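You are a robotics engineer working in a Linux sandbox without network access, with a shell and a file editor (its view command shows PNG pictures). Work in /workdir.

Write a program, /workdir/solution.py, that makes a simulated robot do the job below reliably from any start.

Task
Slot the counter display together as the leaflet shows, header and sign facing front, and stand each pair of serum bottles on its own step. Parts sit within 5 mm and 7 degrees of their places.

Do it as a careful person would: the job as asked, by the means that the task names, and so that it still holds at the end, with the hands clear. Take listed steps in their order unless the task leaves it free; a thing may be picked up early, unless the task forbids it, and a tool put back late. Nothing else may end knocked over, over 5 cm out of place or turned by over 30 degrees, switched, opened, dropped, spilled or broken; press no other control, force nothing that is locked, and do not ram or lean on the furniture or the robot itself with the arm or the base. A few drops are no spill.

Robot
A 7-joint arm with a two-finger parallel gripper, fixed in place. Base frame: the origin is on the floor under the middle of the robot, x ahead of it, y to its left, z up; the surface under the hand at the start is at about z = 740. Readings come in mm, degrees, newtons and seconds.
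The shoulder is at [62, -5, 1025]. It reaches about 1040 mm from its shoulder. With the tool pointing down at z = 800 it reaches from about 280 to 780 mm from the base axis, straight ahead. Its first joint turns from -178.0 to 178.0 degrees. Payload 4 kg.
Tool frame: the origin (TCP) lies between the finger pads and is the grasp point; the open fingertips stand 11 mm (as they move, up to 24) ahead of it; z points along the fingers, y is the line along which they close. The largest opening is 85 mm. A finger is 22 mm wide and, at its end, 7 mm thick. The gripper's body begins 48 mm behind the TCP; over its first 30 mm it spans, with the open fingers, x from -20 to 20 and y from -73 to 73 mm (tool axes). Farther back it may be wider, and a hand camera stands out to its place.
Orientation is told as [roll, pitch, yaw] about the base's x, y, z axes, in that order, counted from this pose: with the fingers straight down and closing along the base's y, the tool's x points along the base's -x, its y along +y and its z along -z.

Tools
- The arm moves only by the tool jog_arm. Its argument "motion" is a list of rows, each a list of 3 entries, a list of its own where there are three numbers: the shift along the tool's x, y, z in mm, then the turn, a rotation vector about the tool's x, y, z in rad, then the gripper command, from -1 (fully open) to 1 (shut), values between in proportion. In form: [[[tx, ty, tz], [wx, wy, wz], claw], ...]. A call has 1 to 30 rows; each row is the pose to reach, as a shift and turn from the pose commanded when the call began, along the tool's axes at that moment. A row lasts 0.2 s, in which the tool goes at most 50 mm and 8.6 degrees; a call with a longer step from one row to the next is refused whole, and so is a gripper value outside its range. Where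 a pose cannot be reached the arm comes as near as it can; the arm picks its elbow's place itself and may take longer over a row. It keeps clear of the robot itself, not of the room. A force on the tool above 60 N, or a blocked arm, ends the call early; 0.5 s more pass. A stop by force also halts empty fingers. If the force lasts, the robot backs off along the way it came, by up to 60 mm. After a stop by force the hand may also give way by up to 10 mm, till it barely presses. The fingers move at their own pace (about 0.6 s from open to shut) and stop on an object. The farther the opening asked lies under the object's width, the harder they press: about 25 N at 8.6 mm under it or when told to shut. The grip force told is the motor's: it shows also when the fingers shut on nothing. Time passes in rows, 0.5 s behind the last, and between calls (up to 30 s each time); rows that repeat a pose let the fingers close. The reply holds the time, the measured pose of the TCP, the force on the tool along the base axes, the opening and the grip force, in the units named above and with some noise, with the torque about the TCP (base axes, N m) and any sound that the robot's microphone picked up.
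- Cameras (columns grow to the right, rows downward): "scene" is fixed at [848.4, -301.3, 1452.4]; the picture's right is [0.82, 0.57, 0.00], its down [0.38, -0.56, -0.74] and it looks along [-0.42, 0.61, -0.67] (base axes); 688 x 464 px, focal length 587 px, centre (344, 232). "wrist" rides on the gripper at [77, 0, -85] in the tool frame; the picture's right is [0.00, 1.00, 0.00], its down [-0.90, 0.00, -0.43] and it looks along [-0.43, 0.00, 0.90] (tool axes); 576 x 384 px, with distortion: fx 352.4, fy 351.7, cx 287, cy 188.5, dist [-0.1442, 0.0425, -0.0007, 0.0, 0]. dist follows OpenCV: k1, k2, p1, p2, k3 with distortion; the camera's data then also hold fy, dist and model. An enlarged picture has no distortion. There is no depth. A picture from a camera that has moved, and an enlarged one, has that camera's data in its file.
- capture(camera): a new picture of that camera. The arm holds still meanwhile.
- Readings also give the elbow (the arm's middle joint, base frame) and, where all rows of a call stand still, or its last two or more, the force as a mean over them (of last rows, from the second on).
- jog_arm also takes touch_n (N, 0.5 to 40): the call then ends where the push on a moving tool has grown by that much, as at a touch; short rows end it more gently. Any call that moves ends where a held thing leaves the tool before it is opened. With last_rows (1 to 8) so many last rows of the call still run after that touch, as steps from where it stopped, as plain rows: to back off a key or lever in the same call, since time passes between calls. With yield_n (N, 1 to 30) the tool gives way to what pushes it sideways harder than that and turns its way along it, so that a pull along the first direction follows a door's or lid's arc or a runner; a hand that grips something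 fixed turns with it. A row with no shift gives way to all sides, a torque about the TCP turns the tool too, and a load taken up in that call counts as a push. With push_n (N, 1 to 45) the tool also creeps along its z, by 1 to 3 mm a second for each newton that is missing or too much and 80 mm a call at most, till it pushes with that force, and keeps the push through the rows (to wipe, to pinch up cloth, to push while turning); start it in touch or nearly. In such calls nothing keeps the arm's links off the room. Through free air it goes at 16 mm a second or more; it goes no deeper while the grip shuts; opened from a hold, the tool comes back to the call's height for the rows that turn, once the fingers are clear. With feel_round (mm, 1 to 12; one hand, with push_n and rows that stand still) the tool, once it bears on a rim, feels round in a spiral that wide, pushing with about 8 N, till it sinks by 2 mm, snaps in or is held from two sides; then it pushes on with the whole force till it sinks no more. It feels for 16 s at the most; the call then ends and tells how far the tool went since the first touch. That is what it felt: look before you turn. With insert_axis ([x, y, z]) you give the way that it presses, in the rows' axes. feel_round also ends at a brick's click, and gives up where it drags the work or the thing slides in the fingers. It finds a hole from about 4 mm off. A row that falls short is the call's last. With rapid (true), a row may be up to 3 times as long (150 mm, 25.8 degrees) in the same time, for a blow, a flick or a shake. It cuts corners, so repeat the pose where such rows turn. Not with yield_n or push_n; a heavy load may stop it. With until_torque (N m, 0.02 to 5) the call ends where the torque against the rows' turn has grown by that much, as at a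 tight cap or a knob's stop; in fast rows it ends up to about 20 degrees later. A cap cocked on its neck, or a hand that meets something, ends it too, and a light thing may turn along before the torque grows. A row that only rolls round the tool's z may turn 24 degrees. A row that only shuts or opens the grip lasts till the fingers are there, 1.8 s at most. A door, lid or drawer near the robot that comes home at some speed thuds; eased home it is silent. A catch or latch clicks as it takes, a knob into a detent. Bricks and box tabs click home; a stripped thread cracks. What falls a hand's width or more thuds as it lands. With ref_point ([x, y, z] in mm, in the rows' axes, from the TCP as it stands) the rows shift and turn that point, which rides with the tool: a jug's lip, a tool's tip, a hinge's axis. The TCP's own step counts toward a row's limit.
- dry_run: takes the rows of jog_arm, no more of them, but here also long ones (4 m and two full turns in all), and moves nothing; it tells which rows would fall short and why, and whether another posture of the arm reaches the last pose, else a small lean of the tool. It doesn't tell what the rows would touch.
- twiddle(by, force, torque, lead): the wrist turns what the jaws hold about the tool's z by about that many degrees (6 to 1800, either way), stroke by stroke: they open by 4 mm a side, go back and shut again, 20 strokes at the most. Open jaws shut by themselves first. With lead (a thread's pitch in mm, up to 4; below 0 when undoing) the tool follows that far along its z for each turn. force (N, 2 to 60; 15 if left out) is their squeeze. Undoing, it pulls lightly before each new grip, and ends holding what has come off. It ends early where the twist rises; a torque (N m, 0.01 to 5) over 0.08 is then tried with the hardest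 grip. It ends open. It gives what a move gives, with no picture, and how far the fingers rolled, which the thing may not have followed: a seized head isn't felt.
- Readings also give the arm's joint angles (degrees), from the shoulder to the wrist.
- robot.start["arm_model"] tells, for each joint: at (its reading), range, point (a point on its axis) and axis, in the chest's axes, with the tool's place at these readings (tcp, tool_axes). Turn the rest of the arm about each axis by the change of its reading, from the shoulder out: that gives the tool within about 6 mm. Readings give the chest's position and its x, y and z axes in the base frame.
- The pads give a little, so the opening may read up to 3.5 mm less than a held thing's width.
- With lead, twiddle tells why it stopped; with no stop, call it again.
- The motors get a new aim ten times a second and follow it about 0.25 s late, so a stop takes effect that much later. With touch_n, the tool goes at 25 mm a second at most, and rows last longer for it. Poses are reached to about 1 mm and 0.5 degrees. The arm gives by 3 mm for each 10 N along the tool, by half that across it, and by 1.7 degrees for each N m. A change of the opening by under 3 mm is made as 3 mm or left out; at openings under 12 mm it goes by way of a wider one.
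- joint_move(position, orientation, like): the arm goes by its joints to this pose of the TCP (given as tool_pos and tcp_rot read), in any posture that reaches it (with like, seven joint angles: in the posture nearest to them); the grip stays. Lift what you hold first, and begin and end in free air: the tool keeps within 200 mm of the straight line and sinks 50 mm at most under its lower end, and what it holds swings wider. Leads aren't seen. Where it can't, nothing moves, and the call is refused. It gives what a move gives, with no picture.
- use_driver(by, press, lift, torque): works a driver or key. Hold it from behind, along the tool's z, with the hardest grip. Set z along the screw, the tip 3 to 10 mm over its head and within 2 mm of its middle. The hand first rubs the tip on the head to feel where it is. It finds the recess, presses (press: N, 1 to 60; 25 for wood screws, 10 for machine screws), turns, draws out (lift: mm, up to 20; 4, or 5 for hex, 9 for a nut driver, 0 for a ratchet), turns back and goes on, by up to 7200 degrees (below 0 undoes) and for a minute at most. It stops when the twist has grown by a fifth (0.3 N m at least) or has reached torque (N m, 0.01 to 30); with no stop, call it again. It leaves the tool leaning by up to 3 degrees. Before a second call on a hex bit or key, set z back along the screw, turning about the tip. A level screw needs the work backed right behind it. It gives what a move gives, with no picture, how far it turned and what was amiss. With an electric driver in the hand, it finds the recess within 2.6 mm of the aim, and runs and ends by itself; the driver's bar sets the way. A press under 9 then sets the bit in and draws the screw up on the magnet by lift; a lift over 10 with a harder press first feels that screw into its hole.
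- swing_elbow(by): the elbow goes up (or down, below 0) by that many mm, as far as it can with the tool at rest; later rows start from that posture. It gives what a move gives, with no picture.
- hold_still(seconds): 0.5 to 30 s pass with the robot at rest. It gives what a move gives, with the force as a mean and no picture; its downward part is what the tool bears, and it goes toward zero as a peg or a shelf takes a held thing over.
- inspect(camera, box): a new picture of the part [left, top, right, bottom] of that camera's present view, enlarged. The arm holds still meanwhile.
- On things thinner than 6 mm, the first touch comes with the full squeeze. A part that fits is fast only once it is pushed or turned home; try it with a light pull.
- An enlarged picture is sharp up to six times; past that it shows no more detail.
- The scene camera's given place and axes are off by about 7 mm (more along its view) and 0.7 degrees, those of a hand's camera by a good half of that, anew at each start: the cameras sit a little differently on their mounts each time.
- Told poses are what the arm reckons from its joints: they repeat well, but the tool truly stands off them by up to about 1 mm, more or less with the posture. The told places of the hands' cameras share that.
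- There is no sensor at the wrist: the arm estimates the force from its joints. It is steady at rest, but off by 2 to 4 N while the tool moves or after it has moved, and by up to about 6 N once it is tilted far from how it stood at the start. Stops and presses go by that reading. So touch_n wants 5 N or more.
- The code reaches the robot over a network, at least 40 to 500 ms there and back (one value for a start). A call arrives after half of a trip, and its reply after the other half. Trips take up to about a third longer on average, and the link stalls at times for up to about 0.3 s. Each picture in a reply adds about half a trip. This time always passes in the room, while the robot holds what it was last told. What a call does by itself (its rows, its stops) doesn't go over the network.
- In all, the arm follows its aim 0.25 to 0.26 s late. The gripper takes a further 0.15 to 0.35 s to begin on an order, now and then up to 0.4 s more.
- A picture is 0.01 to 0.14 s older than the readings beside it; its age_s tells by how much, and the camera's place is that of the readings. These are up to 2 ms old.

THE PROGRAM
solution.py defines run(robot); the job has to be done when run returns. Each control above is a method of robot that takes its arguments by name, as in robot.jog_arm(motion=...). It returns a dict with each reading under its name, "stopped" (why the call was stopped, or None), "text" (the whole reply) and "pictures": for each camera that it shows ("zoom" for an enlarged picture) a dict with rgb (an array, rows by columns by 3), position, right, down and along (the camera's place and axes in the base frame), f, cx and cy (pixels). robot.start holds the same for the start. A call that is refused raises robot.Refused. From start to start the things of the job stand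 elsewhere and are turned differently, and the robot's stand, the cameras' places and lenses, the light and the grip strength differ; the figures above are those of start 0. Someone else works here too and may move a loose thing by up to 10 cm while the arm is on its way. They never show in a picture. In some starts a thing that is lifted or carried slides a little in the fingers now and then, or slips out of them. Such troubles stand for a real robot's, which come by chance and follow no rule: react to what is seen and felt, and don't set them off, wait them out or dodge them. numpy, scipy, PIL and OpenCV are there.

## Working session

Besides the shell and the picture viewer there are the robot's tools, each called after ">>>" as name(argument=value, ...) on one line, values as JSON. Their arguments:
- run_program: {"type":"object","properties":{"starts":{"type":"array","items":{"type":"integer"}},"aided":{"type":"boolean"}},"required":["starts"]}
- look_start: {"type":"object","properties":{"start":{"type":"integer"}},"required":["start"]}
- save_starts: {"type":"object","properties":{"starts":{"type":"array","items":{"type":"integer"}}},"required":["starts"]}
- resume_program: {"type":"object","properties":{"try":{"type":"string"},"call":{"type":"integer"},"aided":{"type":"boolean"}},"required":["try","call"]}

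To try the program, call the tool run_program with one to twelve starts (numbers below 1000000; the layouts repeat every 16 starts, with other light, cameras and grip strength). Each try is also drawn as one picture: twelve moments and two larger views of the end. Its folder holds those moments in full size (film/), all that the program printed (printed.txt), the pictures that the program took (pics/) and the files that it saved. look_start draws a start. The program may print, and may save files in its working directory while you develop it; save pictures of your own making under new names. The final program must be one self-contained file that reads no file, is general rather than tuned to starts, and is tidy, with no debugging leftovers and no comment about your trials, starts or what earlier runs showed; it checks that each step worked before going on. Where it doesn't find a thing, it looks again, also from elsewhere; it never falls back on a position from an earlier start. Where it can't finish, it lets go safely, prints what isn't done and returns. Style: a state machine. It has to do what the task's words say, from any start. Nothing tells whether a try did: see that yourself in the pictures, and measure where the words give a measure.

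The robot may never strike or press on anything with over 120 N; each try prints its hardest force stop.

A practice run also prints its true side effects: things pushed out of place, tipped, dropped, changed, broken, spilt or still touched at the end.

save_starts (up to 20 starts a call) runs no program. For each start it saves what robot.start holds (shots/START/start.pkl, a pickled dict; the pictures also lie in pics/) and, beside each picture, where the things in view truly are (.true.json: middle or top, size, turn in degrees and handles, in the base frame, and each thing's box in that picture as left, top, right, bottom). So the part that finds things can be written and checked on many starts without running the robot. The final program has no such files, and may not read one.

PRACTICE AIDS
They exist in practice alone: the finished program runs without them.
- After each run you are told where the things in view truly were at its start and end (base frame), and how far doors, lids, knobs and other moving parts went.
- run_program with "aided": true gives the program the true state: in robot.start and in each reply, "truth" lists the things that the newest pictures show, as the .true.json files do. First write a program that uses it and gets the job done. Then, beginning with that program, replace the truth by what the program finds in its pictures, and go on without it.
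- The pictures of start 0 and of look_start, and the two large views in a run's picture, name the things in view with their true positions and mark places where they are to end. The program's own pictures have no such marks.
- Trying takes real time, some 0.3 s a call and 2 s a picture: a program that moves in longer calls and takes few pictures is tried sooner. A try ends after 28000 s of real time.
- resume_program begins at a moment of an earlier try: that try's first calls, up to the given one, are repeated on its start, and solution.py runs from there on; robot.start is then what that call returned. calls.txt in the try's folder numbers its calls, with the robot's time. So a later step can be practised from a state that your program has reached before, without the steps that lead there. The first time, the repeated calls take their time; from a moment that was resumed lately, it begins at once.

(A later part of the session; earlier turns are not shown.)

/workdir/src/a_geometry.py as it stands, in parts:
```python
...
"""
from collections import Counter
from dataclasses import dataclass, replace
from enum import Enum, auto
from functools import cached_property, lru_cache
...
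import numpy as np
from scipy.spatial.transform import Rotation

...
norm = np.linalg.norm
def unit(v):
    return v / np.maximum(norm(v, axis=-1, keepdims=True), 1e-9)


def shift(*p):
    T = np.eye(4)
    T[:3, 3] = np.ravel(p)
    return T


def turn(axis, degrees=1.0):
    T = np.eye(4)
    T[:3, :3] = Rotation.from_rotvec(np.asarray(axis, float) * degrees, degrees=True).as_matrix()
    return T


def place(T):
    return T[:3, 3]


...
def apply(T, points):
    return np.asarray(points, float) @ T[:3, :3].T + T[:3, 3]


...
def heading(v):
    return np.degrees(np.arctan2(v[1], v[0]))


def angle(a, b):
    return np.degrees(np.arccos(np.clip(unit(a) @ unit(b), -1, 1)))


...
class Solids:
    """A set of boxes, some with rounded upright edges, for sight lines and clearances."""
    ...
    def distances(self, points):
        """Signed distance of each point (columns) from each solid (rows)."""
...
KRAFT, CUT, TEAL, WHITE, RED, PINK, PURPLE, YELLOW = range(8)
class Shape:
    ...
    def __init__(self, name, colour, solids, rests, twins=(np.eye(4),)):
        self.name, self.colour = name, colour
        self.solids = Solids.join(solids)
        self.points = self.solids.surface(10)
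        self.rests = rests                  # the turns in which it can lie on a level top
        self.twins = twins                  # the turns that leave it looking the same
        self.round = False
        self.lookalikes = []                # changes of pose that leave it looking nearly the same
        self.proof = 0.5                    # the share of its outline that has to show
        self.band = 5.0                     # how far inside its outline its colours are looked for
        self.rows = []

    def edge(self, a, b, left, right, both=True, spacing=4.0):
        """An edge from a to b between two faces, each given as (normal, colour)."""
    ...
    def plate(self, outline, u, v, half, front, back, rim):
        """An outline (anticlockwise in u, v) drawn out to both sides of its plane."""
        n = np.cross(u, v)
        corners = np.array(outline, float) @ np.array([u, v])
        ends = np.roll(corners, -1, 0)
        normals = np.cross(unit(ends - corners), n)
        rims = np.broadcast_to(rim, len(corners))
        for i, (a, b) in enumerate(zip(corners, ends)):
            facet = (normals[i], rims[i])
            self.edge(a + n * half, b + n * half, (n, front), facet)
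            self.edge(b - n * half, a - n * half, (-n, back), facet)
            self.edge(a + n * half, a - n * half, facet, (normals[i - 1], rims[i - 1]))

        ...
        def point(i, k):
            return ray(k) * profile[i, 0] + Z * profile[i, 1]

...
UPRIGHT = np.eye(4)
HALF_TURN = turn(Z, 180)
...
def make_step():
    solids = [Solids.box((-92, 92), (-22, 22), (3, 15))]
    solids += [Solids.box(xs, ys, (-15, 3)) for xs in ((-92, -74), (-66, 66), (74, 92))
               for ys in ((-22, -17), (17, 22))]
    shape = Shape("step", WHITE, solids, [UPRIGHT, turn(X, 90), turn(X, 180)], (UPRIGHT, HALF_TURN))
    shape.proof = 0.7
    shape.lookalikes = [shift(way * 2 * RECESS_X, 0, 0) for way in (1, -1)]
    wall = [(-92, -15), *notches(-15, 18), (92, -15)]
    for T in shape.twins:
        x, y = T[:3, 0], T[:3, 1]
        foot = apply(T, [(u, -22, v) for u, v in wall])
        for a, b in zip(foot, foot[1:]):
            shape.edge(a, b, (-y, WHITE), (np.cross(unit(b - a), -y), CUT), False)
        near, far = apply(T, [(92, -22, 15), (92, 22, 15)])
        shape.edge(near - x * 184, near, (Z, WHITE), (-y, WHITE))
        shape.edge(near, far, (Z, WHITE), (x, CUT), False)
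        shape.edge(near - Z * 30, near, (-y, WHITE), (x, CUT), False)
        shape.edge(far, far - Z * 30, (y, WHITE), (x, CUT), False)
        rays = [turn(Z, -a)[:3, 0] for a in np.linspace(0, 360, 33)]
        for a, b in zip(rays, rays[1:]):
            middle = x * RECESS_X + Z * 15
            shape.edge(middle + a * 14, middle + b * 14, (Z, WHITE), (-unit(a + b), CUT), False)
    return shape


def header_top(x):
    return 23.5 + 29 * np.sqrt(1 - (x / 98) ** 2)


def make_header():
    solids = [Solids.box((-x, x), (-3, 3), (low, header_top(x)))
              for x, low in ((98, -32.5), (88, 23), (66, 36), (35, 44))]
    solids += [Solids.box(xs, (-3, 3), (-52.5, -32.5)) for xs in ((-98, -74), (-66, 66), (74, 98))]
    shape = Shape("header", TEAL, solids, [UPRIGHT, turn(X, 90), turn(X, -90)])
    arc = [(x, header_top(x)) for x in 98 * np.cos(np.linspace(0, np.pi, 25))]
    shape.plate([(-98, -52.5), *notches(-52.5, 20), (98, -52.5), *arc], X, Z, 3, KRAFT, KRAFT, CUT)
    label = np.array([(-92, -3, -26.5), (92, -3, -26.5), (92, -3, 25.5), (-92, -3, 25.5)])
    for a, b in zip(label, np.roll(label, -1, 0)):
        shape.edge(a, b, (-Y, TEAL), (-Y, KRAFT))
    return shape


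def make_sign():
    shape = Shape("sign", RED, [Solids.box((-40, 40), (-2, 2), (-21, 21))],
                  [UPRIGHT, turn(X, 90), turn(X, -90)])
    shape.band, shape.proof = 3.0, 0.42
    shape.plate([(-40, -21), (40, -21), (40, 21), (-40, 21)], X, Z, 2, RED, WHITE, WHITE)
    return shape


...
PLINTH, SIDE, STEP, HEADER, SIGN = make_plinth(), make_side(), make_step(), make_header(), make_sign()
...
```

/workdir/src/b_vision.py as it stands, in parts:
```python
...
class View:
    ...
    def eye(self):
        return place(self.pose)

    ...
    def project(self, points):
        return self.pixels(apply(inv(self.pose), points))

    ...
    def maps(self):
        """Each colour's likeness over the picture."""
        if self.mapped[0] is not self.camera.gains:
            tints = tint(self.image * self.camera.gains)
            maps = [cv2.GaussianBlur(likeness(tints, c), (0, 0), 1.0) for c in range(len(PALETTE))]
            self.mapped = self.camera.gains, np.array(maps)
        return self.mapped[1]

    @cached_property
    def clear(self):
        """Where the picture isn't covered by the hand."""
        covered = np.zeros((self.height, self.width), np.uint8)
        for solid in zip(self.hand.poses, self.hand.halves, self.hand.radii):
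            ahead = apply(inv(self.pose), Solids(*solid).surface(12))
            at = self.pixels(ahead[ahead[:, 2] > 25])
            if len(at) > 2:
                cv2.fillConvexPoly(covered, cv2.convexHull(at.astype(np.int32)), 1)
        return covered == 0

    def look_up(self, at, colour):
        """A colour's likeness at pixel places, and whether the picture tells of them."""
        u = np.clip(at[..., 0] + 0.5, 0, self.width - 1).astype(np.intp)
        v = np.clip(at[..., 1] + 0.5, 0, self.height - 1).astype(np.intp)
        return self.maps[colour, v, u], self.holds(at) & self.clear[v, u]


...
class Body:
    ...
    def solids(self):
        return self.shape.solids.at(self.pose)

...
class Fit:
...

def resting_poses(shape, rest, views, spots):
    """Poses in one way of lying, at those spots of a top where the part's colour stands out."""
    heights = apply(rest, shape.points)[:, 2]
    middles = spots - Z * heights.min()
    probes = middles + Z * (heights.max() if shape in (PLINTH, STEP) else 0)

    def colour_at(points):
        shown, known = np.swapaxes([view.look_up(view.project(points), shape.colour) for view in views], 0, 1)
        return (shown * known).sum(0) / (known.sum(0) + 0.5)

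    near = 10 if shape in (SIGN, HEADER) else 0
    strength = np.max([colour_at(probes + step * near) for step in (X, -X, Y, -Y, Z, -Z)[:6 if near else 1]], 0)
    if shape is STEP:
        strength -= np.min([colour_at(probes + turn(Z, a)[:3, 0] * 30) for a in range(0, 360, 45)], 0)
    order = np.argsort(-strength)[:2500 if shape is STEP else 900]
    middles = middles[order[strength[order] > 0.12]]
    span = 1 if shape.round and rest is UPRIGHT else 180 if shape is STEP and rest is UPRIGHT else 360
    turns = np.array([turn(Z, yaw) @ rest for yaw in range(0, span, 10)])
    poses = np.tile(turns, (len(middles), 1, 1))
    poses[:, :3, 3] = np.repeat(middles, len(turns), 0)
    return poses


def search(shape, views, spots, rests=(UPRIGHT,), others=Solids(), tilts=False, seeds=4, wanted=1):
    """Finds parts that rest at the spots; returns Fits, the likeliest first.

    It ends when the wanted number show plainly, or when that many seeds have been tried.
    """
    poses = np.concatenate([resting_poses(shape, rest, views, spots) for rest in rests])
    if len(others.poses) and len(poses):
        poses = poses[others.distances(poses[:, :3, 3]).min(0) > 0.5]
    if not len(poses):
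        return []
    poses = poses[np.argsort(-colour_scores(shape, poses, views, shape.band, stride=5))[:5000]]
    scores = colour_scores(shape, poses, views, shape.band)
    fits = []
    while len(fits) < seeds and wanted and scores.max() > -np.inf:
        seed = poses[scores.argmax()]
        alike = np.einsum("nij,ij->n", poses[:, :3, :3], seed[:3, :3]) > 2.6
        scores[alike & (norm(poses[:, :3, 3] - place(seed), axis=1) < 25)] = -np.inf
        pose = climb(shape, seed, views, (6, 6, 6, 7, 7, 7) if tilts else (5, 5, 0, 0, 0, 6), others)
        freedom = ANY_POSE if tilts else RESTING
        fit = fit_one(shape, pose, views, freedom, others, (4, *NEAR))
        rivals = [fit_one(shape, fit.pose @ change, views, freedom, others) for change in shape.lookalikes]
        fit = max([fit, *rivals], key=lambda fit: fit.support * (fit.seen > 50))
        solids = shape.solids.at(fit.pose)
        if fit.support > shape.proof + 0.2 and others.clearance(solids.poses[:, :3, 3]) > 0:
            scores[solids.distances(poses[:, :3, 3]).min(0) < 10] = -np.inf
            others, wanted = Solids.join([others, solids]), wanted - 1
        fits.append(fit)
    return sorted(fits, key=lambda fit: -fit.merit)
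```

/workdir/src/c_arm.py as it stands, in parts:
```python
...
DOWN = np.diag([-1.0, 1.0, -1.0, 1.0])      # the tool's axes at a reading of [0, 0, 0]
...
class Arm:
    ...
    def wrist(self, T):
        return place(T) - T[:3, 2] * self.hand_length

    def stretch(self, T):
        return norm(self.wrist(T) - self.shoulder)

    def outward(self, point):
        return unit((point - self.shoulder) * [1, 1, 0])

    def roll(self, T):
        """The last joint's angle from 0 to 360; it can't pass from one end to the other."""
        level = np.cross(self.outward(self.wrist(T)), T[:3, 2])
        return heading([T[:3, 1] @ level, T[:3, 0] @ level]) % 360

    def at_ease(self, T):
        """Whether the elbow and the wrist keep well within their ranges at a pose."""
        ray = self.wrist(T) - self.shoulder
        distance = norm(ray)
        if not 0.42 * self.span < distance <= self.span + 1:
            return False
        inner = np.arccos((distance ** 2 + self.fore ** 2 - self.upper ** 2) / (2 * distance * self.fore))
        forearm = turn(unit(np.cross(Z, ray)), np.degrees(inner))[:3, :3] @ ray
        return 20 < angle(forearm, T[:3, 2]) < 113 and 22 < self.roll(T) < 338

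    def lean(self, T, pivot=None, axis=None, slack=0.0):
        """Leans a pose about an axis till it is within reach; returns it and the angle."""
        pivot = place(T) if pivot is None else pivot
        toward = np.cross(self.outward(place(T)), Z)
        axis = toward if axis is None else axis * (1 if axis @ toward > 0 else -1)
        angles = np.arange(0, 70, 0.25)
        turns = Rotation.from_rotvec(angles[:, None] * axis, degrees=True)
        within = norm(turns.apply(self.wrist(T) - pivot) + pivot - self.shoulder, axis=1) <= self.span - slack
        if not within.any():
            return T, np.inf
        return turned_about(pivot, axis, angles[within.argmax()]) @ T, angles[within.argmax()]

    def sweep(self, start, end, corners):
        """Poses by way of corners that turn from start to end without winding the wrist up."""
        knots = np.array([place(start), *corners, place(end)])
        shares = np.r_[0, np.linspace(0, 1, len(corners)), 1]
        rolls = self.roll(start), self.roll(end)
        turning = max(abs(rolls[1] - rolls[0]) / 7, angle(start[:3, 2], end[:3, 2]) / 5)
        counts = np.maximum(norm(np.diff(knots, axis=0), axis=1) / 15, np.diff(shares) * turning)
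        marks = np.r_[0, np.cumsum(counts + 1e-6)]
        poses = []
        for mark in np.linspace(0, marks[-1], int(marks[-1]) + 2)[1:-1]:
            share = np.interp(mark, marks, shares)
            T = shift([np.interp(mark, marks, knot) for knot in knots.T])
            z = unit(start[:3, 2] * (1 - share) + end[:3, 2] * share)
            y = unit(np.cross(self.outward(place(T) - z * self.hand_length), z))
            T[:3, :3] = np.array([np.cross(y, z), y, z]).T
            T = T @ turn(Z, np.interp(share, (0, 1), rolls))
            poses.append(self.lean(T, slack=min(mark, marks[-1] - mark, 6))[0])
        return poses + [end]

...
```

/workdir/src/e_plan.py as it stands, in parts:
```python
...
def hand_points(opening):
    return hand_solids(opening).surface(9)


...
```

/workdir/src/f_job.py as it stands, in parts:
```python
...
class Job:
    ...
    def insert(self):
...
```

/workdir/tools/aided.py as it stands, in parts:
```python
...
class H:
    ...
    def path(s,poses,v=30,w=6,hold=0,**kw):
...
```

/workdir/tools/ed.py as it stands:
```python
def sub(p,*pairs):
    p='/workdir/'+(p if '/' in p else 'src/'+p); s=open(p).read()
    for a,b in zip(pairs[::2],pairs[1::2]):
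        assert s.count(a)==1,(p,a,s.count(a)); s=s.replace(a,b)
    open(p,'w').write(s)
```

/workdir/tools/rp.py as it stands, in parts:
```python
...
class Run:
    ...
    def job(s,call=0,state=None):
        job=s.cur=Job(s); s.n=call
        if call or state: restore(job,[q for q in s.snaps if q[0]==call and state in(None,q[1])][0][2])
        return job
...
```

View /workdir/view/a.png

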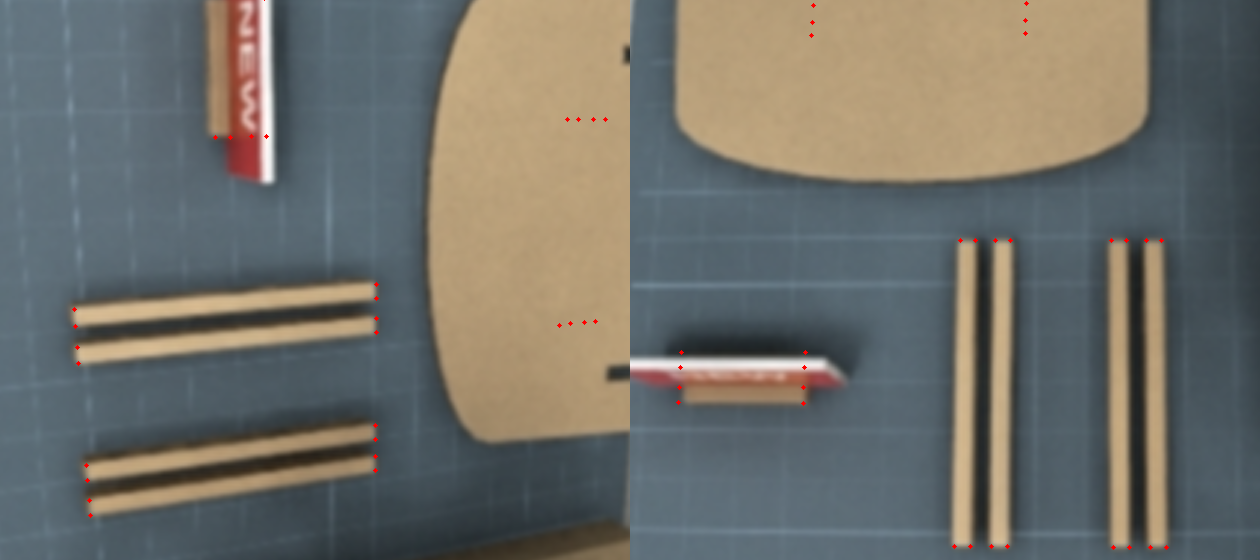

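```bash
cd /workdir && cp -r src src_v1 && PYTHONPATH=tools python - <<'EOF'
from ed import sub
sub('a_geometry.py',"from collections import Counter\n","from collections import Counter\nfrom copy import copy\n",
"""        self.name, self.colour = name, colour
""","""        self.name, self.colour, self.back = name, colour, colour
""","""        self.rows = []

""","""        self.normal = self.outline = self.thickness = None      # of a plate
        self.rows = []

""","""        ends = np.roll(corners, -1, 0)
""","""        self.normal, self.outline, self.thickness = n, corners, 2 * half
        ends = np.roll(corners, -1, 0)
""","[UPRIGHT, turn(X, 90), turn(X, 180)], (UPRIGHT, HALF_TURN))","[UPRIGHT, turn(X, 90), turn(X, 180), turn(Y, 90)], (UPRIGHT, HALF_TURN))",
"    arc = [(x, header_top(x))","    shape.back = KRAFT\n    arc = [(x, header_top(x))",
"    shape.band, shape.proof = 3.0, 0.42\n","    shape.back, shape.band, shape.proof = WHITE, 3.0, 0.42\n",
"from scipy.spatial.transform import Rotation","from scipy.ndimage import gaussian_filter\nfrom scipy.spatial.transform import Rotation")

sub('b_vision.py',"""    @cached_property
    def clear(self):
        \"\"\"Where the picture isn't covered by the hand.\"\"\"
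        covered = np.zeros((self.height, self.width), np.uint8)
        for solid in zip(self.hand.poses, self.hand.halves, self.hand.radii):
""","""    @cached_property
    def clear(self):
        \"\"\"Where the picture isn't covered by the hand.\"\"\"
        return self.beside(self.hand)

    def without(self, solids):
        \"\"\"The same view, with nothing to tell where it shows these solids.\"\"\"
        view = copy(self)
        view.clear = self.clear & self.beside(solids)
        return view

    def beside(self, solids):
        covered = np.zeros((self.height, self.width), np.uint8)
        for solid in zip(solids.poses, solids.halves, solids.radii):
""")
s=open('src/b_vision.py').read()
a=s.index("def resting_poses"); b=s.index("    if len(others.poses) and len(poses):")
s=s[:a]+'''def colour_at(points, views, colour):
    """How plainly the pictures show a colour at each point."""
    shown, known = np.swapaxes([view.look_up(view.project(points), colour) for view in views], 0, 1)
    return (shown * known).sum(0) / (known.sum(0) + 0.5)


def spread_out(turns, middles):
    poses = np.tile(turns, (len(middles), 1, 1))
    poses[:, :3, 3] += np.repeat(middles, len(turns), 0)
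    return poses


def resting_poses(shape, views, spots, rest=UPRIGHT):
    """Poses in one way of lying, at those spots of a top where the part's colour stands out."""
    heights = apply(rest, shape.points)[:, 2]
    middles = spots - Z * heights.min()
    probes = middles + Z * (heights.max() if shape in (PLINTH, STEP) else 0)
    colour = shape.back if rest[2, 1] > 0.9 else shape.colour
    near = (X, -X, Y, -Y, Z, -Z) if shape in (SIGN, HEADER) else (np.zeros(3),)
    strength = np.max([colour_at(probes + step * 10, views, colour) for step in near], 0)
    if colour == WHITE:
        ring = [turn(Z, yaw)[:3, 0] * 30 for yaw in range(0, 360, 45)]
        strength -= np.min([colour_at(probes + step, views, colour) for step in ring], 0)
    order = np.argsort(-strength)[:2500 if colour == WHITE else 900]
    span = 1 if shape.round and rest is UPRIGHT else 180 if shape is STEP and rest is UPRIGHT else 360
    turns = np.array([turn(Z, yaw) @ rest for yaw in range(0, span, 10)])
    return spread_out(turns, middles[order[strength[order] > 0.12]])


def loose_poses(shape, views, space, spacing):
    """Poses in every attitude round the blobs of the part's colours in a grid of points."""
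    size = np.ptp(shape.points, axis=0).max() / spacing
    points = space.reshape(-1, 3)
    blobs = []
    for colour in {shape.colour, shape.back}:
        strength = colour_at(points, views, colour).reshape(space.shape[:3]) ** 2
        blobs.append(gaussian_filter(strength, size / 10) - 0.8 * gaussian_filter(strength, (size / 3, size / 3, 0)))
    turns = np.tile(np.eye(4), (150 if shape.round else 700, 1, 1))
    turns[:, :3, :3] = Rotation.random(len(turns), 0).as_matrix()
    turns[:, :3, 3] = -turns[:, :3, :3] @ shape.points.mean(0)
    best = np.concatenate([np.argsort(-blob.ravel())[:240 // len(blobs)] for blob in blobs])
    return spread_out(turns, points[best])


def search(shape, views, poses, others=Solids(), tilts=False, seeds=4, wanted=1):
    """Finds parts from rough poses; returns Fits, the likeliest first.

    It ends when the wanted number show plainly, or when that many seeds have been tried.
    """
'''+s[b:]
s=s.replace("""        poses = poses[others.distances(poses[:, :3, 3]).min(0) > 0.5]
""","""        middles, index = np.unique(poses[:, :3, 3].round(), axis=0, return_inverse=True)
        free = np.concatenate([others.distances(some).min(0) > 0.5 for some in np.array_split(middles, 20)])
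        poses = poses[free[index.ravel()]]
""")
open('src/b_vision.py','w').write(s)

sub('c_arm.py',"""    def roll(self, T):
        \"\"\"The last joint's angle from 0 to 360; it can't pass from one end to the other.\"\"\"
        level = np.cross(self.outward(self.wrist(T)), T[:3, 2])
        return heading([T[:3, 1] @ level, T[:3, 0] @ level]) % 360
""","""    def forearm(self, wrist):
        \"\"\"The way from the elbow to the wrist, with the elbow up.\"\"\"
        distance = np.clip(norm(wrist - self.shoulder), 0.3 * self.span, self.span)
        cosine = (distance ** 2 + self.fore ** 2 - self.upper ** 2) / (2 * distance * self.fore)
        ray = unit(wrist - self.shoulder)
        return ray * cosine + unit(ray * ray[2] - Z) * np.sqrt(1 - cosine ** 2)

    def roll(self, T):
        \"\"\"How far the hand is wound, from 0 to 360; it can't pass from one end to the other.\"\"\"
        forearm = self.forearm(self.wrist(T))
        return heading([-T[:3, 0] @ forearm, T[:3, 1] @ forearm]) % 360
""","""        ray = self.wrist(T) - self.shoulder
        distance = norm(ray)
        if not 0.42 * self.span < distance <= self.span + 1:
            return False
        inner = np.arccos((distance ** 2 + self.fore ** 2 - self.upper ** 2) / (2 * distance * self.fore))
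        forearm = turn(unit(np.cross(Z, ray)), np.degrees(inner))[:3, :3] @ ray
        return 20 < angle(forearm, T[:3, 2]) < 113 and 22 < self.roll(T) < 338
""","""        forearm, fingers = self.forearm(self.wrist(T)), T[:3, 2]
        sideways = angle(fingers - forearm * (fingers @ forearm), forearm * forearm[2] - Z)
        return (0.42 * self.span < self.stretch(T) <= self.span + 1 and sideways < 100
                and 20 < angle(forearm, fingers) < 113 and 22 < self.roll(T) < 338)
""","""        pivot = place(T) if pivot is None else pivot
""","""        if self.stretch(T) <= self.span - slack:
            return T, 0.0
        pivot = place(T) if pivot is None else pivot
""","y = unit(np.cross(self.outward(place(T) - z * self.hand_length), z))","y = unit(np.cross(self.forearm(place(T) - z * self.hand_length), z))")
EOF
cat > /tmp/t.py <<'EOF'
import sys; sys.path.insert(0,'/workdir/tools')
from rp import *
r=Run('016_start121'); job=r.job(0)
for n in (3,5,9,13,15,145): 
    if 'tool_pos' in r.rec[n][2]: job.arm.reading=r.rec[n][2]; T=job.arm.pose; f=job.arm.forearm(job.arm.wrist(T)); print((180-job.arm.roll(T)).round(),angle(f,T[:3,2]).round(),r.rec[n][2]['joint angles'])
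T=shift(500,300,900)@DOWN; z=T[:3,2]; y=unit(np.cross(job.arm.forearm(job.arm.wrist(T)),z)); T[:3,:3]=np.array([np.cross(y,z),y,z]).T; print(job.arm.roll(T@turn(Z,70)),len(hand_points(30)))
EOF
python /tmp/t.py
```

```text
40.0 74.0 [49.2, 26.2, 22.4, 60.6, -10.4, 75.0, 47.1]
90.0 66.0 [51.7, 17.9, 7.9, 81.2, -8.0, 66.0, 92.9]
-50.0 38.0 [95.7, 9.6, 23.3, 105.4, 21.4, 36.3, -43.2]
30.0 55.0 [34.3, 16.7, 20.7, 86.9, -20.7, 56.9, 37.3]
-75.0 64.0 [54.2, 24.1, 43.4, 78.4, -15.9, 65.5, -58.3]
-77.0 78.0 [32.0, 77.5, 23.6, 19.0, -14.9, 77.9, -72.2]
70.0 2932
```

```bash
cd /workdir && wc -l src/*.py src_v1/*.py && cat src/a_geometry.py
```

```text
   397 src/a_geometry.py
   405 src/b_vision.py
   176 src/c_arm.py
   293 src/d_bench.py
   155 src/e_plan.py
   342 src/f_job.py
   392 src_v1/a_geometry.py
   374 src_v1/b_vision.py
   170 src_v1/c_arm.py
   293 src_v1/d_bench.py
   155 src_v1/e_plan.py
   342 src_v1/f_job.py
  3494 total
"""Slots a card counter display together and stands six serum bottles on its steps.

Every part is found by fitting its model to the camera pictures. A state machine
takes the parts in the leaflet's order: find, pick, carry, insert, check.
Lengths are in mm, angles in degrees, poses are 4 x 4 matrices in the base frame.
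"""
from collections import Counter
from copy import copy
from dataclasses import dataclass, replace
from enum import Enum, auto
from functools import cached_property, lru_cache

import cv2
import numpy as np
from scipy.ndimage import gaussian_filter
from scipy.spatial.transform import Rotation

# ------------------------------------------------------------------ poses

X, Y, Z = np.eye(3)
inv = np.linalg.inv
norm = np.linalg.norm


def unit(v):
    return v / np.maximum(norm(v, axis=-1, keepdims=True), 1e-9)


def shift(*p):
    T = np.eye(4)
    T[:3, 3] = np.ravel(p)
    return T


def turn(axis, degrees=1.0):
    T = np.eye(4)
    T[:3, :3] = Rotation.from_rotvec(np.asarray(axis, float) * degrees, degrees=True).as_matrix()
    return T


def place(T):
    return T[:3, 3]


def rotvec(T):
    return Rotation.from_matrix(T[:3, :3]).as_rotvec(degrees=True)


def apply(T, points):
    return np.asarray(points, float) @ T[:3, :3].T + T[:3, 3]


def turned_about(point, axis, degrees=1.0):
    return shift(point) @ turn(axis, degrees) @ shift(-np.asarray(point))


def twist(x):
    """The pose that shifts by x[:3] and turns by the rotation vector x[3:]."""
    return shift(x[:3]) @ turn(x[3:])


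def offset(A, B):
    """The shift and turn that lead from pose A to pose B, along A's axes."""
    D = inv(A) @ B
    return np.r_[place(D), rotvec(D)]


def between(A, B, share):
    return A @ twist(offset(A, B) * share)


def heading(v):
    return np.degrees(np.arctan2(v[1], v[0]))


def angle(a, b):
    return np.degrees(np.arccos(np.clip(unit(a) @ unit(b), -1, 1)))


def wrap(degrees):
    return (degrees + 180) % 360 - 180


# ------------------------------------------------------------------ solids

class Solids:
    """A set of boxes, some with rounded upright edges, for sight lines and clearances."""

    def __init__(self, poses=(), halves=(), radii=()):
        self.poses = np.reshape(poses, (-1, 4, 4)).astype(float)
        self.halves = np.reshape(halves, (-1, 3)).astype(float)
        self.radii = np.ravel(radii).astype(float)

    @staticmethod
    def box(xs, ys, zs, radius=0.0):
        ends = np.array([xs, ys, zs], float)
        return Solids(shift(ends.mean(1)), np.ptp(ends, axis=1) / 2, radius)

    @staticmethod
    def join(sets):
        sets = [Solids(), *sets]
        return Solids(np.concatenate([s.poses for s in sets]),
                      np.concatenate([s.halves for s in sets]),
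                      np.concatenate([s.radii for s in sets]))

    def at(self, T):
        return Solids(T @ self.poses, self.halves, self.radii)

    def local(self, points):
        return (points[None] - self.poses[:, None, :3, 3]) @ self.poses[:, :3, :3]

    def near(self, centre, radius):
        keep = self.distances(np.array([centre]))[:, 0] < radius
        return Solids(self.poses[keep], self.halves[keep], self.radii[keep])

    def distances(self, points):
        """Signed distance of each point (columns) from each solid (rows)."""
        q = np.abs(self.local(points)) - self.halves[:, None]
        radii = self.radii[:, None]
        across = q[..., :2] + radii[..., None]
        across = norm(np.maximum(across, 0), axis=-1) + np.minimum(across.max(-1), 0) - radii
        up = q[..., 2]
        outside = np.hypot(np.maximum(across, 0), np.maximum(up, 0))
        return outside + np.minimum(np.maximum(across, up), 0)

    def clearance(self, points):
        centre = points.mean(0)
        near = self.near(centre, norm(points - centre, axis=1).max() + 50)
        return near.distances(points).min(initial=50.0)

    def hide(self, eye, points, grow=0.0):
        """Which of the points lie behind a solid, seen from the eye."""
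        halves = (self.halves + grow - 0.3 * self.radii[:, None] * [1, 1, 0])[:, None]
        start = self.local(np.array([eye]))
        ray = self.local(points) - start
        ray[np.abs(ray) < 1e-9] = 1e-9
        a, b = (-halves - start) / ray, (halves - start) / ray
        enter, leave = np.minimum(a, b).max(-1), np.maximum(a, b).min(-1)
        return ((enter < leave) & (enter > 0) & (enter < 1)).any(0)

    def surface(self, spacing):
        """Points spread over the faces of the solids."""
        points = []
        for T, half, radius in zip(self.poses, self.halves, self.radii):
            axes = [np.linspace(-h, h, int(np.ceil(2 * h / spacing)) + 1) for h in half]
            grid = np.stack(np.meshgrid(*axes), -1).reshape(-1, 3)
            grid = grid[(np.abs(grid) > half - 1e-6).any(1)]
            if radius:
                grid[:, :2] *= radius / np.maximum(norm(grid[:, :2], axis=1, keepdims=True), radius)
            points.append(apply(T, grid))
        return np.concatenate(points)


# ------------------------------------------------------------------ shapes of the parts

KRAFT, CUT, TEAL, WHITE, RED, PINK, PURPLE, YELLOW = range(8)


class Shape:
    """A part's model: points along its edges, each with the face that it bounds, and solids."""

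    def __init__(self, name, colour, solids, rests, twins=(np.eye(4),)):
        self.name, self.colour, self.back = name, colour, colour
        self.solids = Solids.join(solids)
        self.points = self.solids.surface(10)
        self.rests = rests                  # the turns in which it can lie on a level top
        self.twins = twins                  # the turns that leave it looking the same
        self.round = False
        self.lookalikes = []                # changes of pose that leave it looking nearly the same
        self.proof = 0.5                    # the share of its outline that has to show
        self.band = 5.0                     # how far inside its outline its colours are looked for
        self.normal = self.outline = self.thickness = None      # of a plate
        self.rows = []

    def edge(self, a, b, left, right, both=True, spacing=4.0):
        """An edge from a to b between two faces, each given as (normal, colour)."""
        a, b = np.asarray(a, float), np.asarray(b, float)
        length = norm(b - a)
        count = max(1, round(length / spacing))
        along = (b - a) / length
        faces = [(left, right, along), (right, left, -along)]
        for (normal, colour), (other, other_colour), way in faces[:1 + both]:
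            for share in (np.arange(count) + 0.5) / count:
                self.rows.append([*(a + (b - a) * share), *way, *normal, *other,
                                  colour, other_colour, length / count])

    def plate(self, outline, u, v, half, front, back, rim):
        """An outline (anticlockwise in u, v) drawn out to both sides of its plane."""
        n = np.cross(u, v)
        corners = np.array(outline, float) @ np.array([u, v])
        self.normal, self.outline, self.thickness = n, corners, 2 * half
        ends = np.roll(corners, -1, 0)
        normals = np.cross(unit(ends - corners), n)
        rims = np.broadcast_to(rim, len(corners))
        for i, (a, b) in enumerate(zip(corners, ends)):
            facet = (normals[i], rims[i])
            self.edge(a + n * half, b + n * half, (n, front), facet)
            self.edge(b - n * half, a - n * half, (-n, back), facet)
            self.edge(a + n * half, a - n * half, facet, (normals[i - 1], rims[i - 1]))

    def lathe(self, profile, colours, sectors=24):
        """A body turned about z from a profile of (radius, z), bottom to top."""
        profile = np.array(profile, float)
        steps = unit(np.diff(profile, axis=0))

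        def ray(k):
            return turn(Z, 360 * k / sectors)[:3, 0]

        def point(i, k):
            return ray(k) * profile[i, 0] + Z * profile[i, 1]

        def face(i, k):
            return ray(k + 0.5) * steps[i, 1] - Z * steps[i, 0], colours[i]

        for k in range(sectors):
            for i in range(1, len(steps)):
                self.edge(point(i, k), point(i, k + 1), face(i, k), face(i - 1, k))
                if i < len(steps) - 1:
                    self.edge(point(i + 1, k), point(i, k), face(i, k), face(i, k - 1))

    @cached_property
    def edges(self):
        return Edges(np.array(self.rows))

    @cached_property
    def sparse_edges(self):
        """An even sample of the edges of the printed and painted faces."""
        table = self.edges.table[self.edges.colour != CUT]
        count = min(len(table), 400 if self.round else 120)
        share = table[:, 14].sum() / count
        table = table[np.searchsorted(np.cumsum(table[:, 14]), (np.arange(count) + 0.5) * share)]
        table[:, 14] = share
        return Edges(table)


class Edges:
    """Columns of a shape's table of edge points."""

    def __init__(self, table):
        self.table = table
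        self.point, self.along = table[:, 0:3], table[:, 3:6]
        self.normal, self.other = table[:, 6:9], table[:, 9:12]
        self.colour, self.other_colour = table[:, 12].astype(int), table[:, 13].astype(int)
        self.length = table[:, 14]
        self.flat = (self.normal * self.other).sum(1) < 0.9

    def showing(self, eyes):
        """Which points show as an outline or a change of colour; eyes are in the part's frame."""
        grazing = 0.1 * norm(eyes, axis=-1, keepdims=True)

        def facing(normal):
            return eyes @ normal.T > (normal * self.point).sum(1) + grazing * self.flat
        return facing(self.normal) & (~facing(self.other) | (self.colour != self.other_colour))


UPRIGHT = np.eye(4)
HALF_TURN = turn(Z, 180)
SIDE_X, SIDE_Y, SIDE_SLOT_FLOOR = 70.0, 9.3, -7.0       # in the plinth's frame
SIGN_Y, SIGN_SLOT_FLOOR = -97.8, -1.0
TREADS = [(-61.7, -21.0), (-8.7, 9.0), (44.3, 39.0)]    # y and z in a side's frame
FORK_Y, FORK_FLOOR, FORK_TOP = 79.0, 49.0, 76.0
RECESS_X, RECESS_FLOOR = 32.0, 9.0                      # in a step's frame


def notches(bottom, depth):
    """The lower outline of a part that straddles both sides, from left to right."""
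    notch = [(-6.7, 0), (-3.7, 4.5), (-3.7, depth), (3.7, depth), (3.7, 4.5), (6.7, 0)]
    return [(x + dx, bottom + dz) for x in (-SIDE_X, SIDE_X) for dx, dz in notch]


def make_plinth():
    shape = Shape("plinth", KRAFT, [Solids.box((-100, 100), (-111, 111), (-13, 13))], [UPRIGHT])
    shape.plate([(-100, -111), (100, -111), (100, 111), (-100, 111)], X, Y, 13,
                KRAFT, KRAFT, [TEAL, KRAFT, KRAFT, KRAFT])
    slots = [((x, SIDE_Y, 13), Y, 93, 6.7, 3.7, 4.0) for x in (-SIDE_X, SIDE_X)]
    for middle, axis, reach, mouth, throat, depth in slots + [((0, SIGN_Y, 13), X, 41, 4.6, 2.6, 3.0)]:
        for along in (axis, -axis):
            out = np.cross(Z, along)
            bevel = (unit(Z * (mouth - throat) - out * depth), KRAFT)
            rim, lip = middle + out * mouth, middle + out * throat - Z * depth
            end = middle + along * reach
            shape.edge(rim - along * reach, rim + along * reach, (Z, KRAFT), bevel, False)
            shape.edge(lip - along * reach, lip + along * reach, bevel, (-out, CUT), False)
            shape.edge(end + out * throat, end - out * throat, (Z, KRAFT), (-along, CUT), False, 2)
    return shape


def make_side():
    outline = [(-92, -76), (92, -76), (92, 72), (89, 76), (86, 76), (83, 72), (83, FORK_FLOOR),
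               (75, FORK_FLOOR), (75, 72), (72.3, 76), (69.5, 76), (67, 72)]
    solids = [Solids.box((-3, 3), (67, 92), (-76, FORK_FLOOR)),
              Solids.box((-3, 3), (67, 75), (FORK_FLOOR, FORK_TOP)),
              Solids.box((-3, 3), (83, 92), (FORK_FLOOR, FORK_TOP))]
    for y, z in reversed(TREADS):
        lip = y - 30.3
        outline += [(lip + 53, z), (lip + 7.5, z), (lip + 7.5, z + 6), (lip + 4.8, z + 10),
                    (lip + 2.6, z + 10), (lip, z + 6)]
        solids += [Solids.box((-3, 3), (lip, lip + 53), (-76, z)),
                   Solids.box((-3, 3), (lip + 0.7, lip + 6.8), (z, z + 9))]
    shape = Shape("side", TEAL, solids, [UPRIGHT, turn(Y, 90), turn(Y, -90)])
    shape.plate(outline, Y, Z, 3, TEAL, TEAL, CUT)
    return shape


def make_step():
    solids = [Solids.box((-92, 92), (-22, 22), (3, 15))]
    solids += [Solids.box(xs, ys, (-15, 3)) for xs in ((-92, -74), (-66, 66), (74, 92))
               for ys in ((-22, -17), (17, 22))]
    shape = Shape("step", WHITE, solids, [UPRIGHT, turn(X, 90), turn(X, 180), turn(Y, 90)], (UPRIGHT, HALF_TURN))
    shape.proof = 0.7
    shape.lookalikes = [shift(way * 2 * RECESS_X, 0, 0) for way in (1, -1)]
    wall = [(-92, -15), *notches(-15, 18), (92, -15)]
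    for T in shape.twins:
        x, y = T[:3, 0], T[:3, 1]
        foot = apply(T, [(u, -22, v) for u, v in wall])
        for a, b in zip(foot, foot[1:]):
            shape.edge(a, b, (-y, WHITE), (np.cross(unit(b - a), -y), CUT), False)
        near, far = apply(T, [(92, -22, 15), (92, 22, 15)])
        shape.edge(near - x * 184, near, (Z, WHITE), (-y, WHITE))
        shape.edge(near, far, (Z, WHITE), (x, CUT), False)
        shape.edge(near - Z * 30, near, (-y, WHITE), (x, CUT), False)
        shape.edge(far, far - Z * 30, (y, WHITE), (x, CUT), False)
        rays = [turn(Z, -a)[:3, 0] for a in np.linspace(0, 360, 33)]
        for a, b in zip(rays, rays[1:]):
            middle = x * RECESS_X + Z * 15
            shape.edge(middle + a * 14, middle + b * 14, (Z, WHITE), (-unit(a + b), CUT), False)
    return shape


def header_top(x):
    return 23.5 + 29 * np.sqrt(1 - (x / 98) ** 2)


def make_header():
    solids = [Solids.box((-x, x), (-3, 3), (low, header_top(x)))
              for x, low in ((98, -32.5), (88, 23), (66, 36), (35, 44))]
    solids += [Solids.box(xs, (-3, 3), (-52.5, -32.5)) for xs in ((-98, -74), (-66, 66), (74, 98))]
    shape = Shape("header", TEAL, solids, [UPRIGHT, turn(X, 90), turn(X, -90)])
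    shape.back = KRAFT
    arc = [(x, header_top(x)) for x in 98 * np.cos(np.linspace(0, np.pi, 25))]
    shape.plate([(-98, -52.5), *notches(-52.5, 20), (98, -52.5), *arc], X, Z, 3, KRAFT, KRAFT, CUT)
    label = np.array([(-92, -3, -26.5), (92, -3, -26.5), (92, -3, 25.5), (-92, -3, 25.5)])
    for a, b in zip(label, np.roll(label, -1, 0)):
        shape.edge(a, b, (-Y, TEAL), (-Y, KRAFT))
    return shape


def make_sign():
    shape = Shape("sign", RED, [Solids.box((-40, 40), (-2, 2), (-21, 21))],
                  [UPRIGHT, turn(X, 90), turn(X, -90)])
    shape.back, shape.band, shape.proof = WHITE, 3.0, 0.42
    shape.plate([(-40, -21), (40, -21), (40, 21), (-40, 21)], X, Z, 2, RED, WHITE, WHITE)
    return shape


def make_bottle(name, colour):
    solids = [Solids.box((-13, 13), (-13, 13), (-34, 14), 13),
              Solids.box((-9, 9), (-9, 9), (14, 34), 9)]
    spins = [turn(Z, spin) for spin in range(0, 360, 15)]
    shape = Shape(name + " bottle", colour, solids, [UPRIGHT, turn(Y, 90)], spins)
    shape.round, shape.proof = True, 0.33
    profile = [(0, -34), (11, -34), (13, -31.5), (13, -21), (13, -5), (13, 11), (12, 14),
               (9.1, 16), (9.1, 33.3), (8.4, 34), (0, 34)]
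    shape.lathe(profile, [colour] * 3 + [WHITE] + [colour] * 6)
    return shape


PLINTH, SIDE, STEP, HEADER, SIGN = make_plinth(), make_side(), make_step(), make_header(), make_sign()
BOTTLES = [make_bottle("pink", PINK), make_bottle("yellow", YELLOW), make_bottle("purple", PURPLE)]


# ------------------------------------------------------------------ the hand

def tip_reach(opening):
    """How far the fingertips stand ahead of the TCP at an opening."""
    return np.sqrt(57.15 ** 2 - (opening / 2 - 4.9) ** 2) - 32.0


def hand_solids(opening):
    """Fingers, linkage, body, wrist and camera in the tool frame."""
    inner, tip = opening / 2, tip_reach(opening)
    elbow = np.array([0, 62, -66 - opening * 0.2])
    knuckle = np.array([0, inner + 20, tip - 50])
    link = shift((elbow + knuckle) / 2) @ turn(X, heading((knuckle - elbow)[1:]) - 90)
    finger = Solids.join([
        Solids.box((-11, 11), (inner, inner + 7.5), (tip - 24, tip)),
        Solids.box((-11, 11), (inner, inner + 13), (tip - 40, tip - 24)),
        Solids.box((-14, 14), (inner + 2, inner + 25), (tip - 57, tip - 40)),
        Solids(link, (14, 7, norm(knuckle - elbow) / 2 + 5), 0)])
    return Solids.join([
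        finger, finger.at(HALF_TURN),
        Solids.box((-20, 20), (-inner - 14, inner + 14), (-78, -48)),
        Solids.box((-20, 20), (-52, 52), (-110, -78)),
        Solids.box((-39, 39), (-39, 39), (-140, -78), 39),
        Solids.box((-46, 46), (-46, 46), (-310, -140), 46),
        Solids.box((38, 106), (-20, 20), (-125, -75)),
        Solids.box((40, 88), (-48, 48), (-190, -145))])
```

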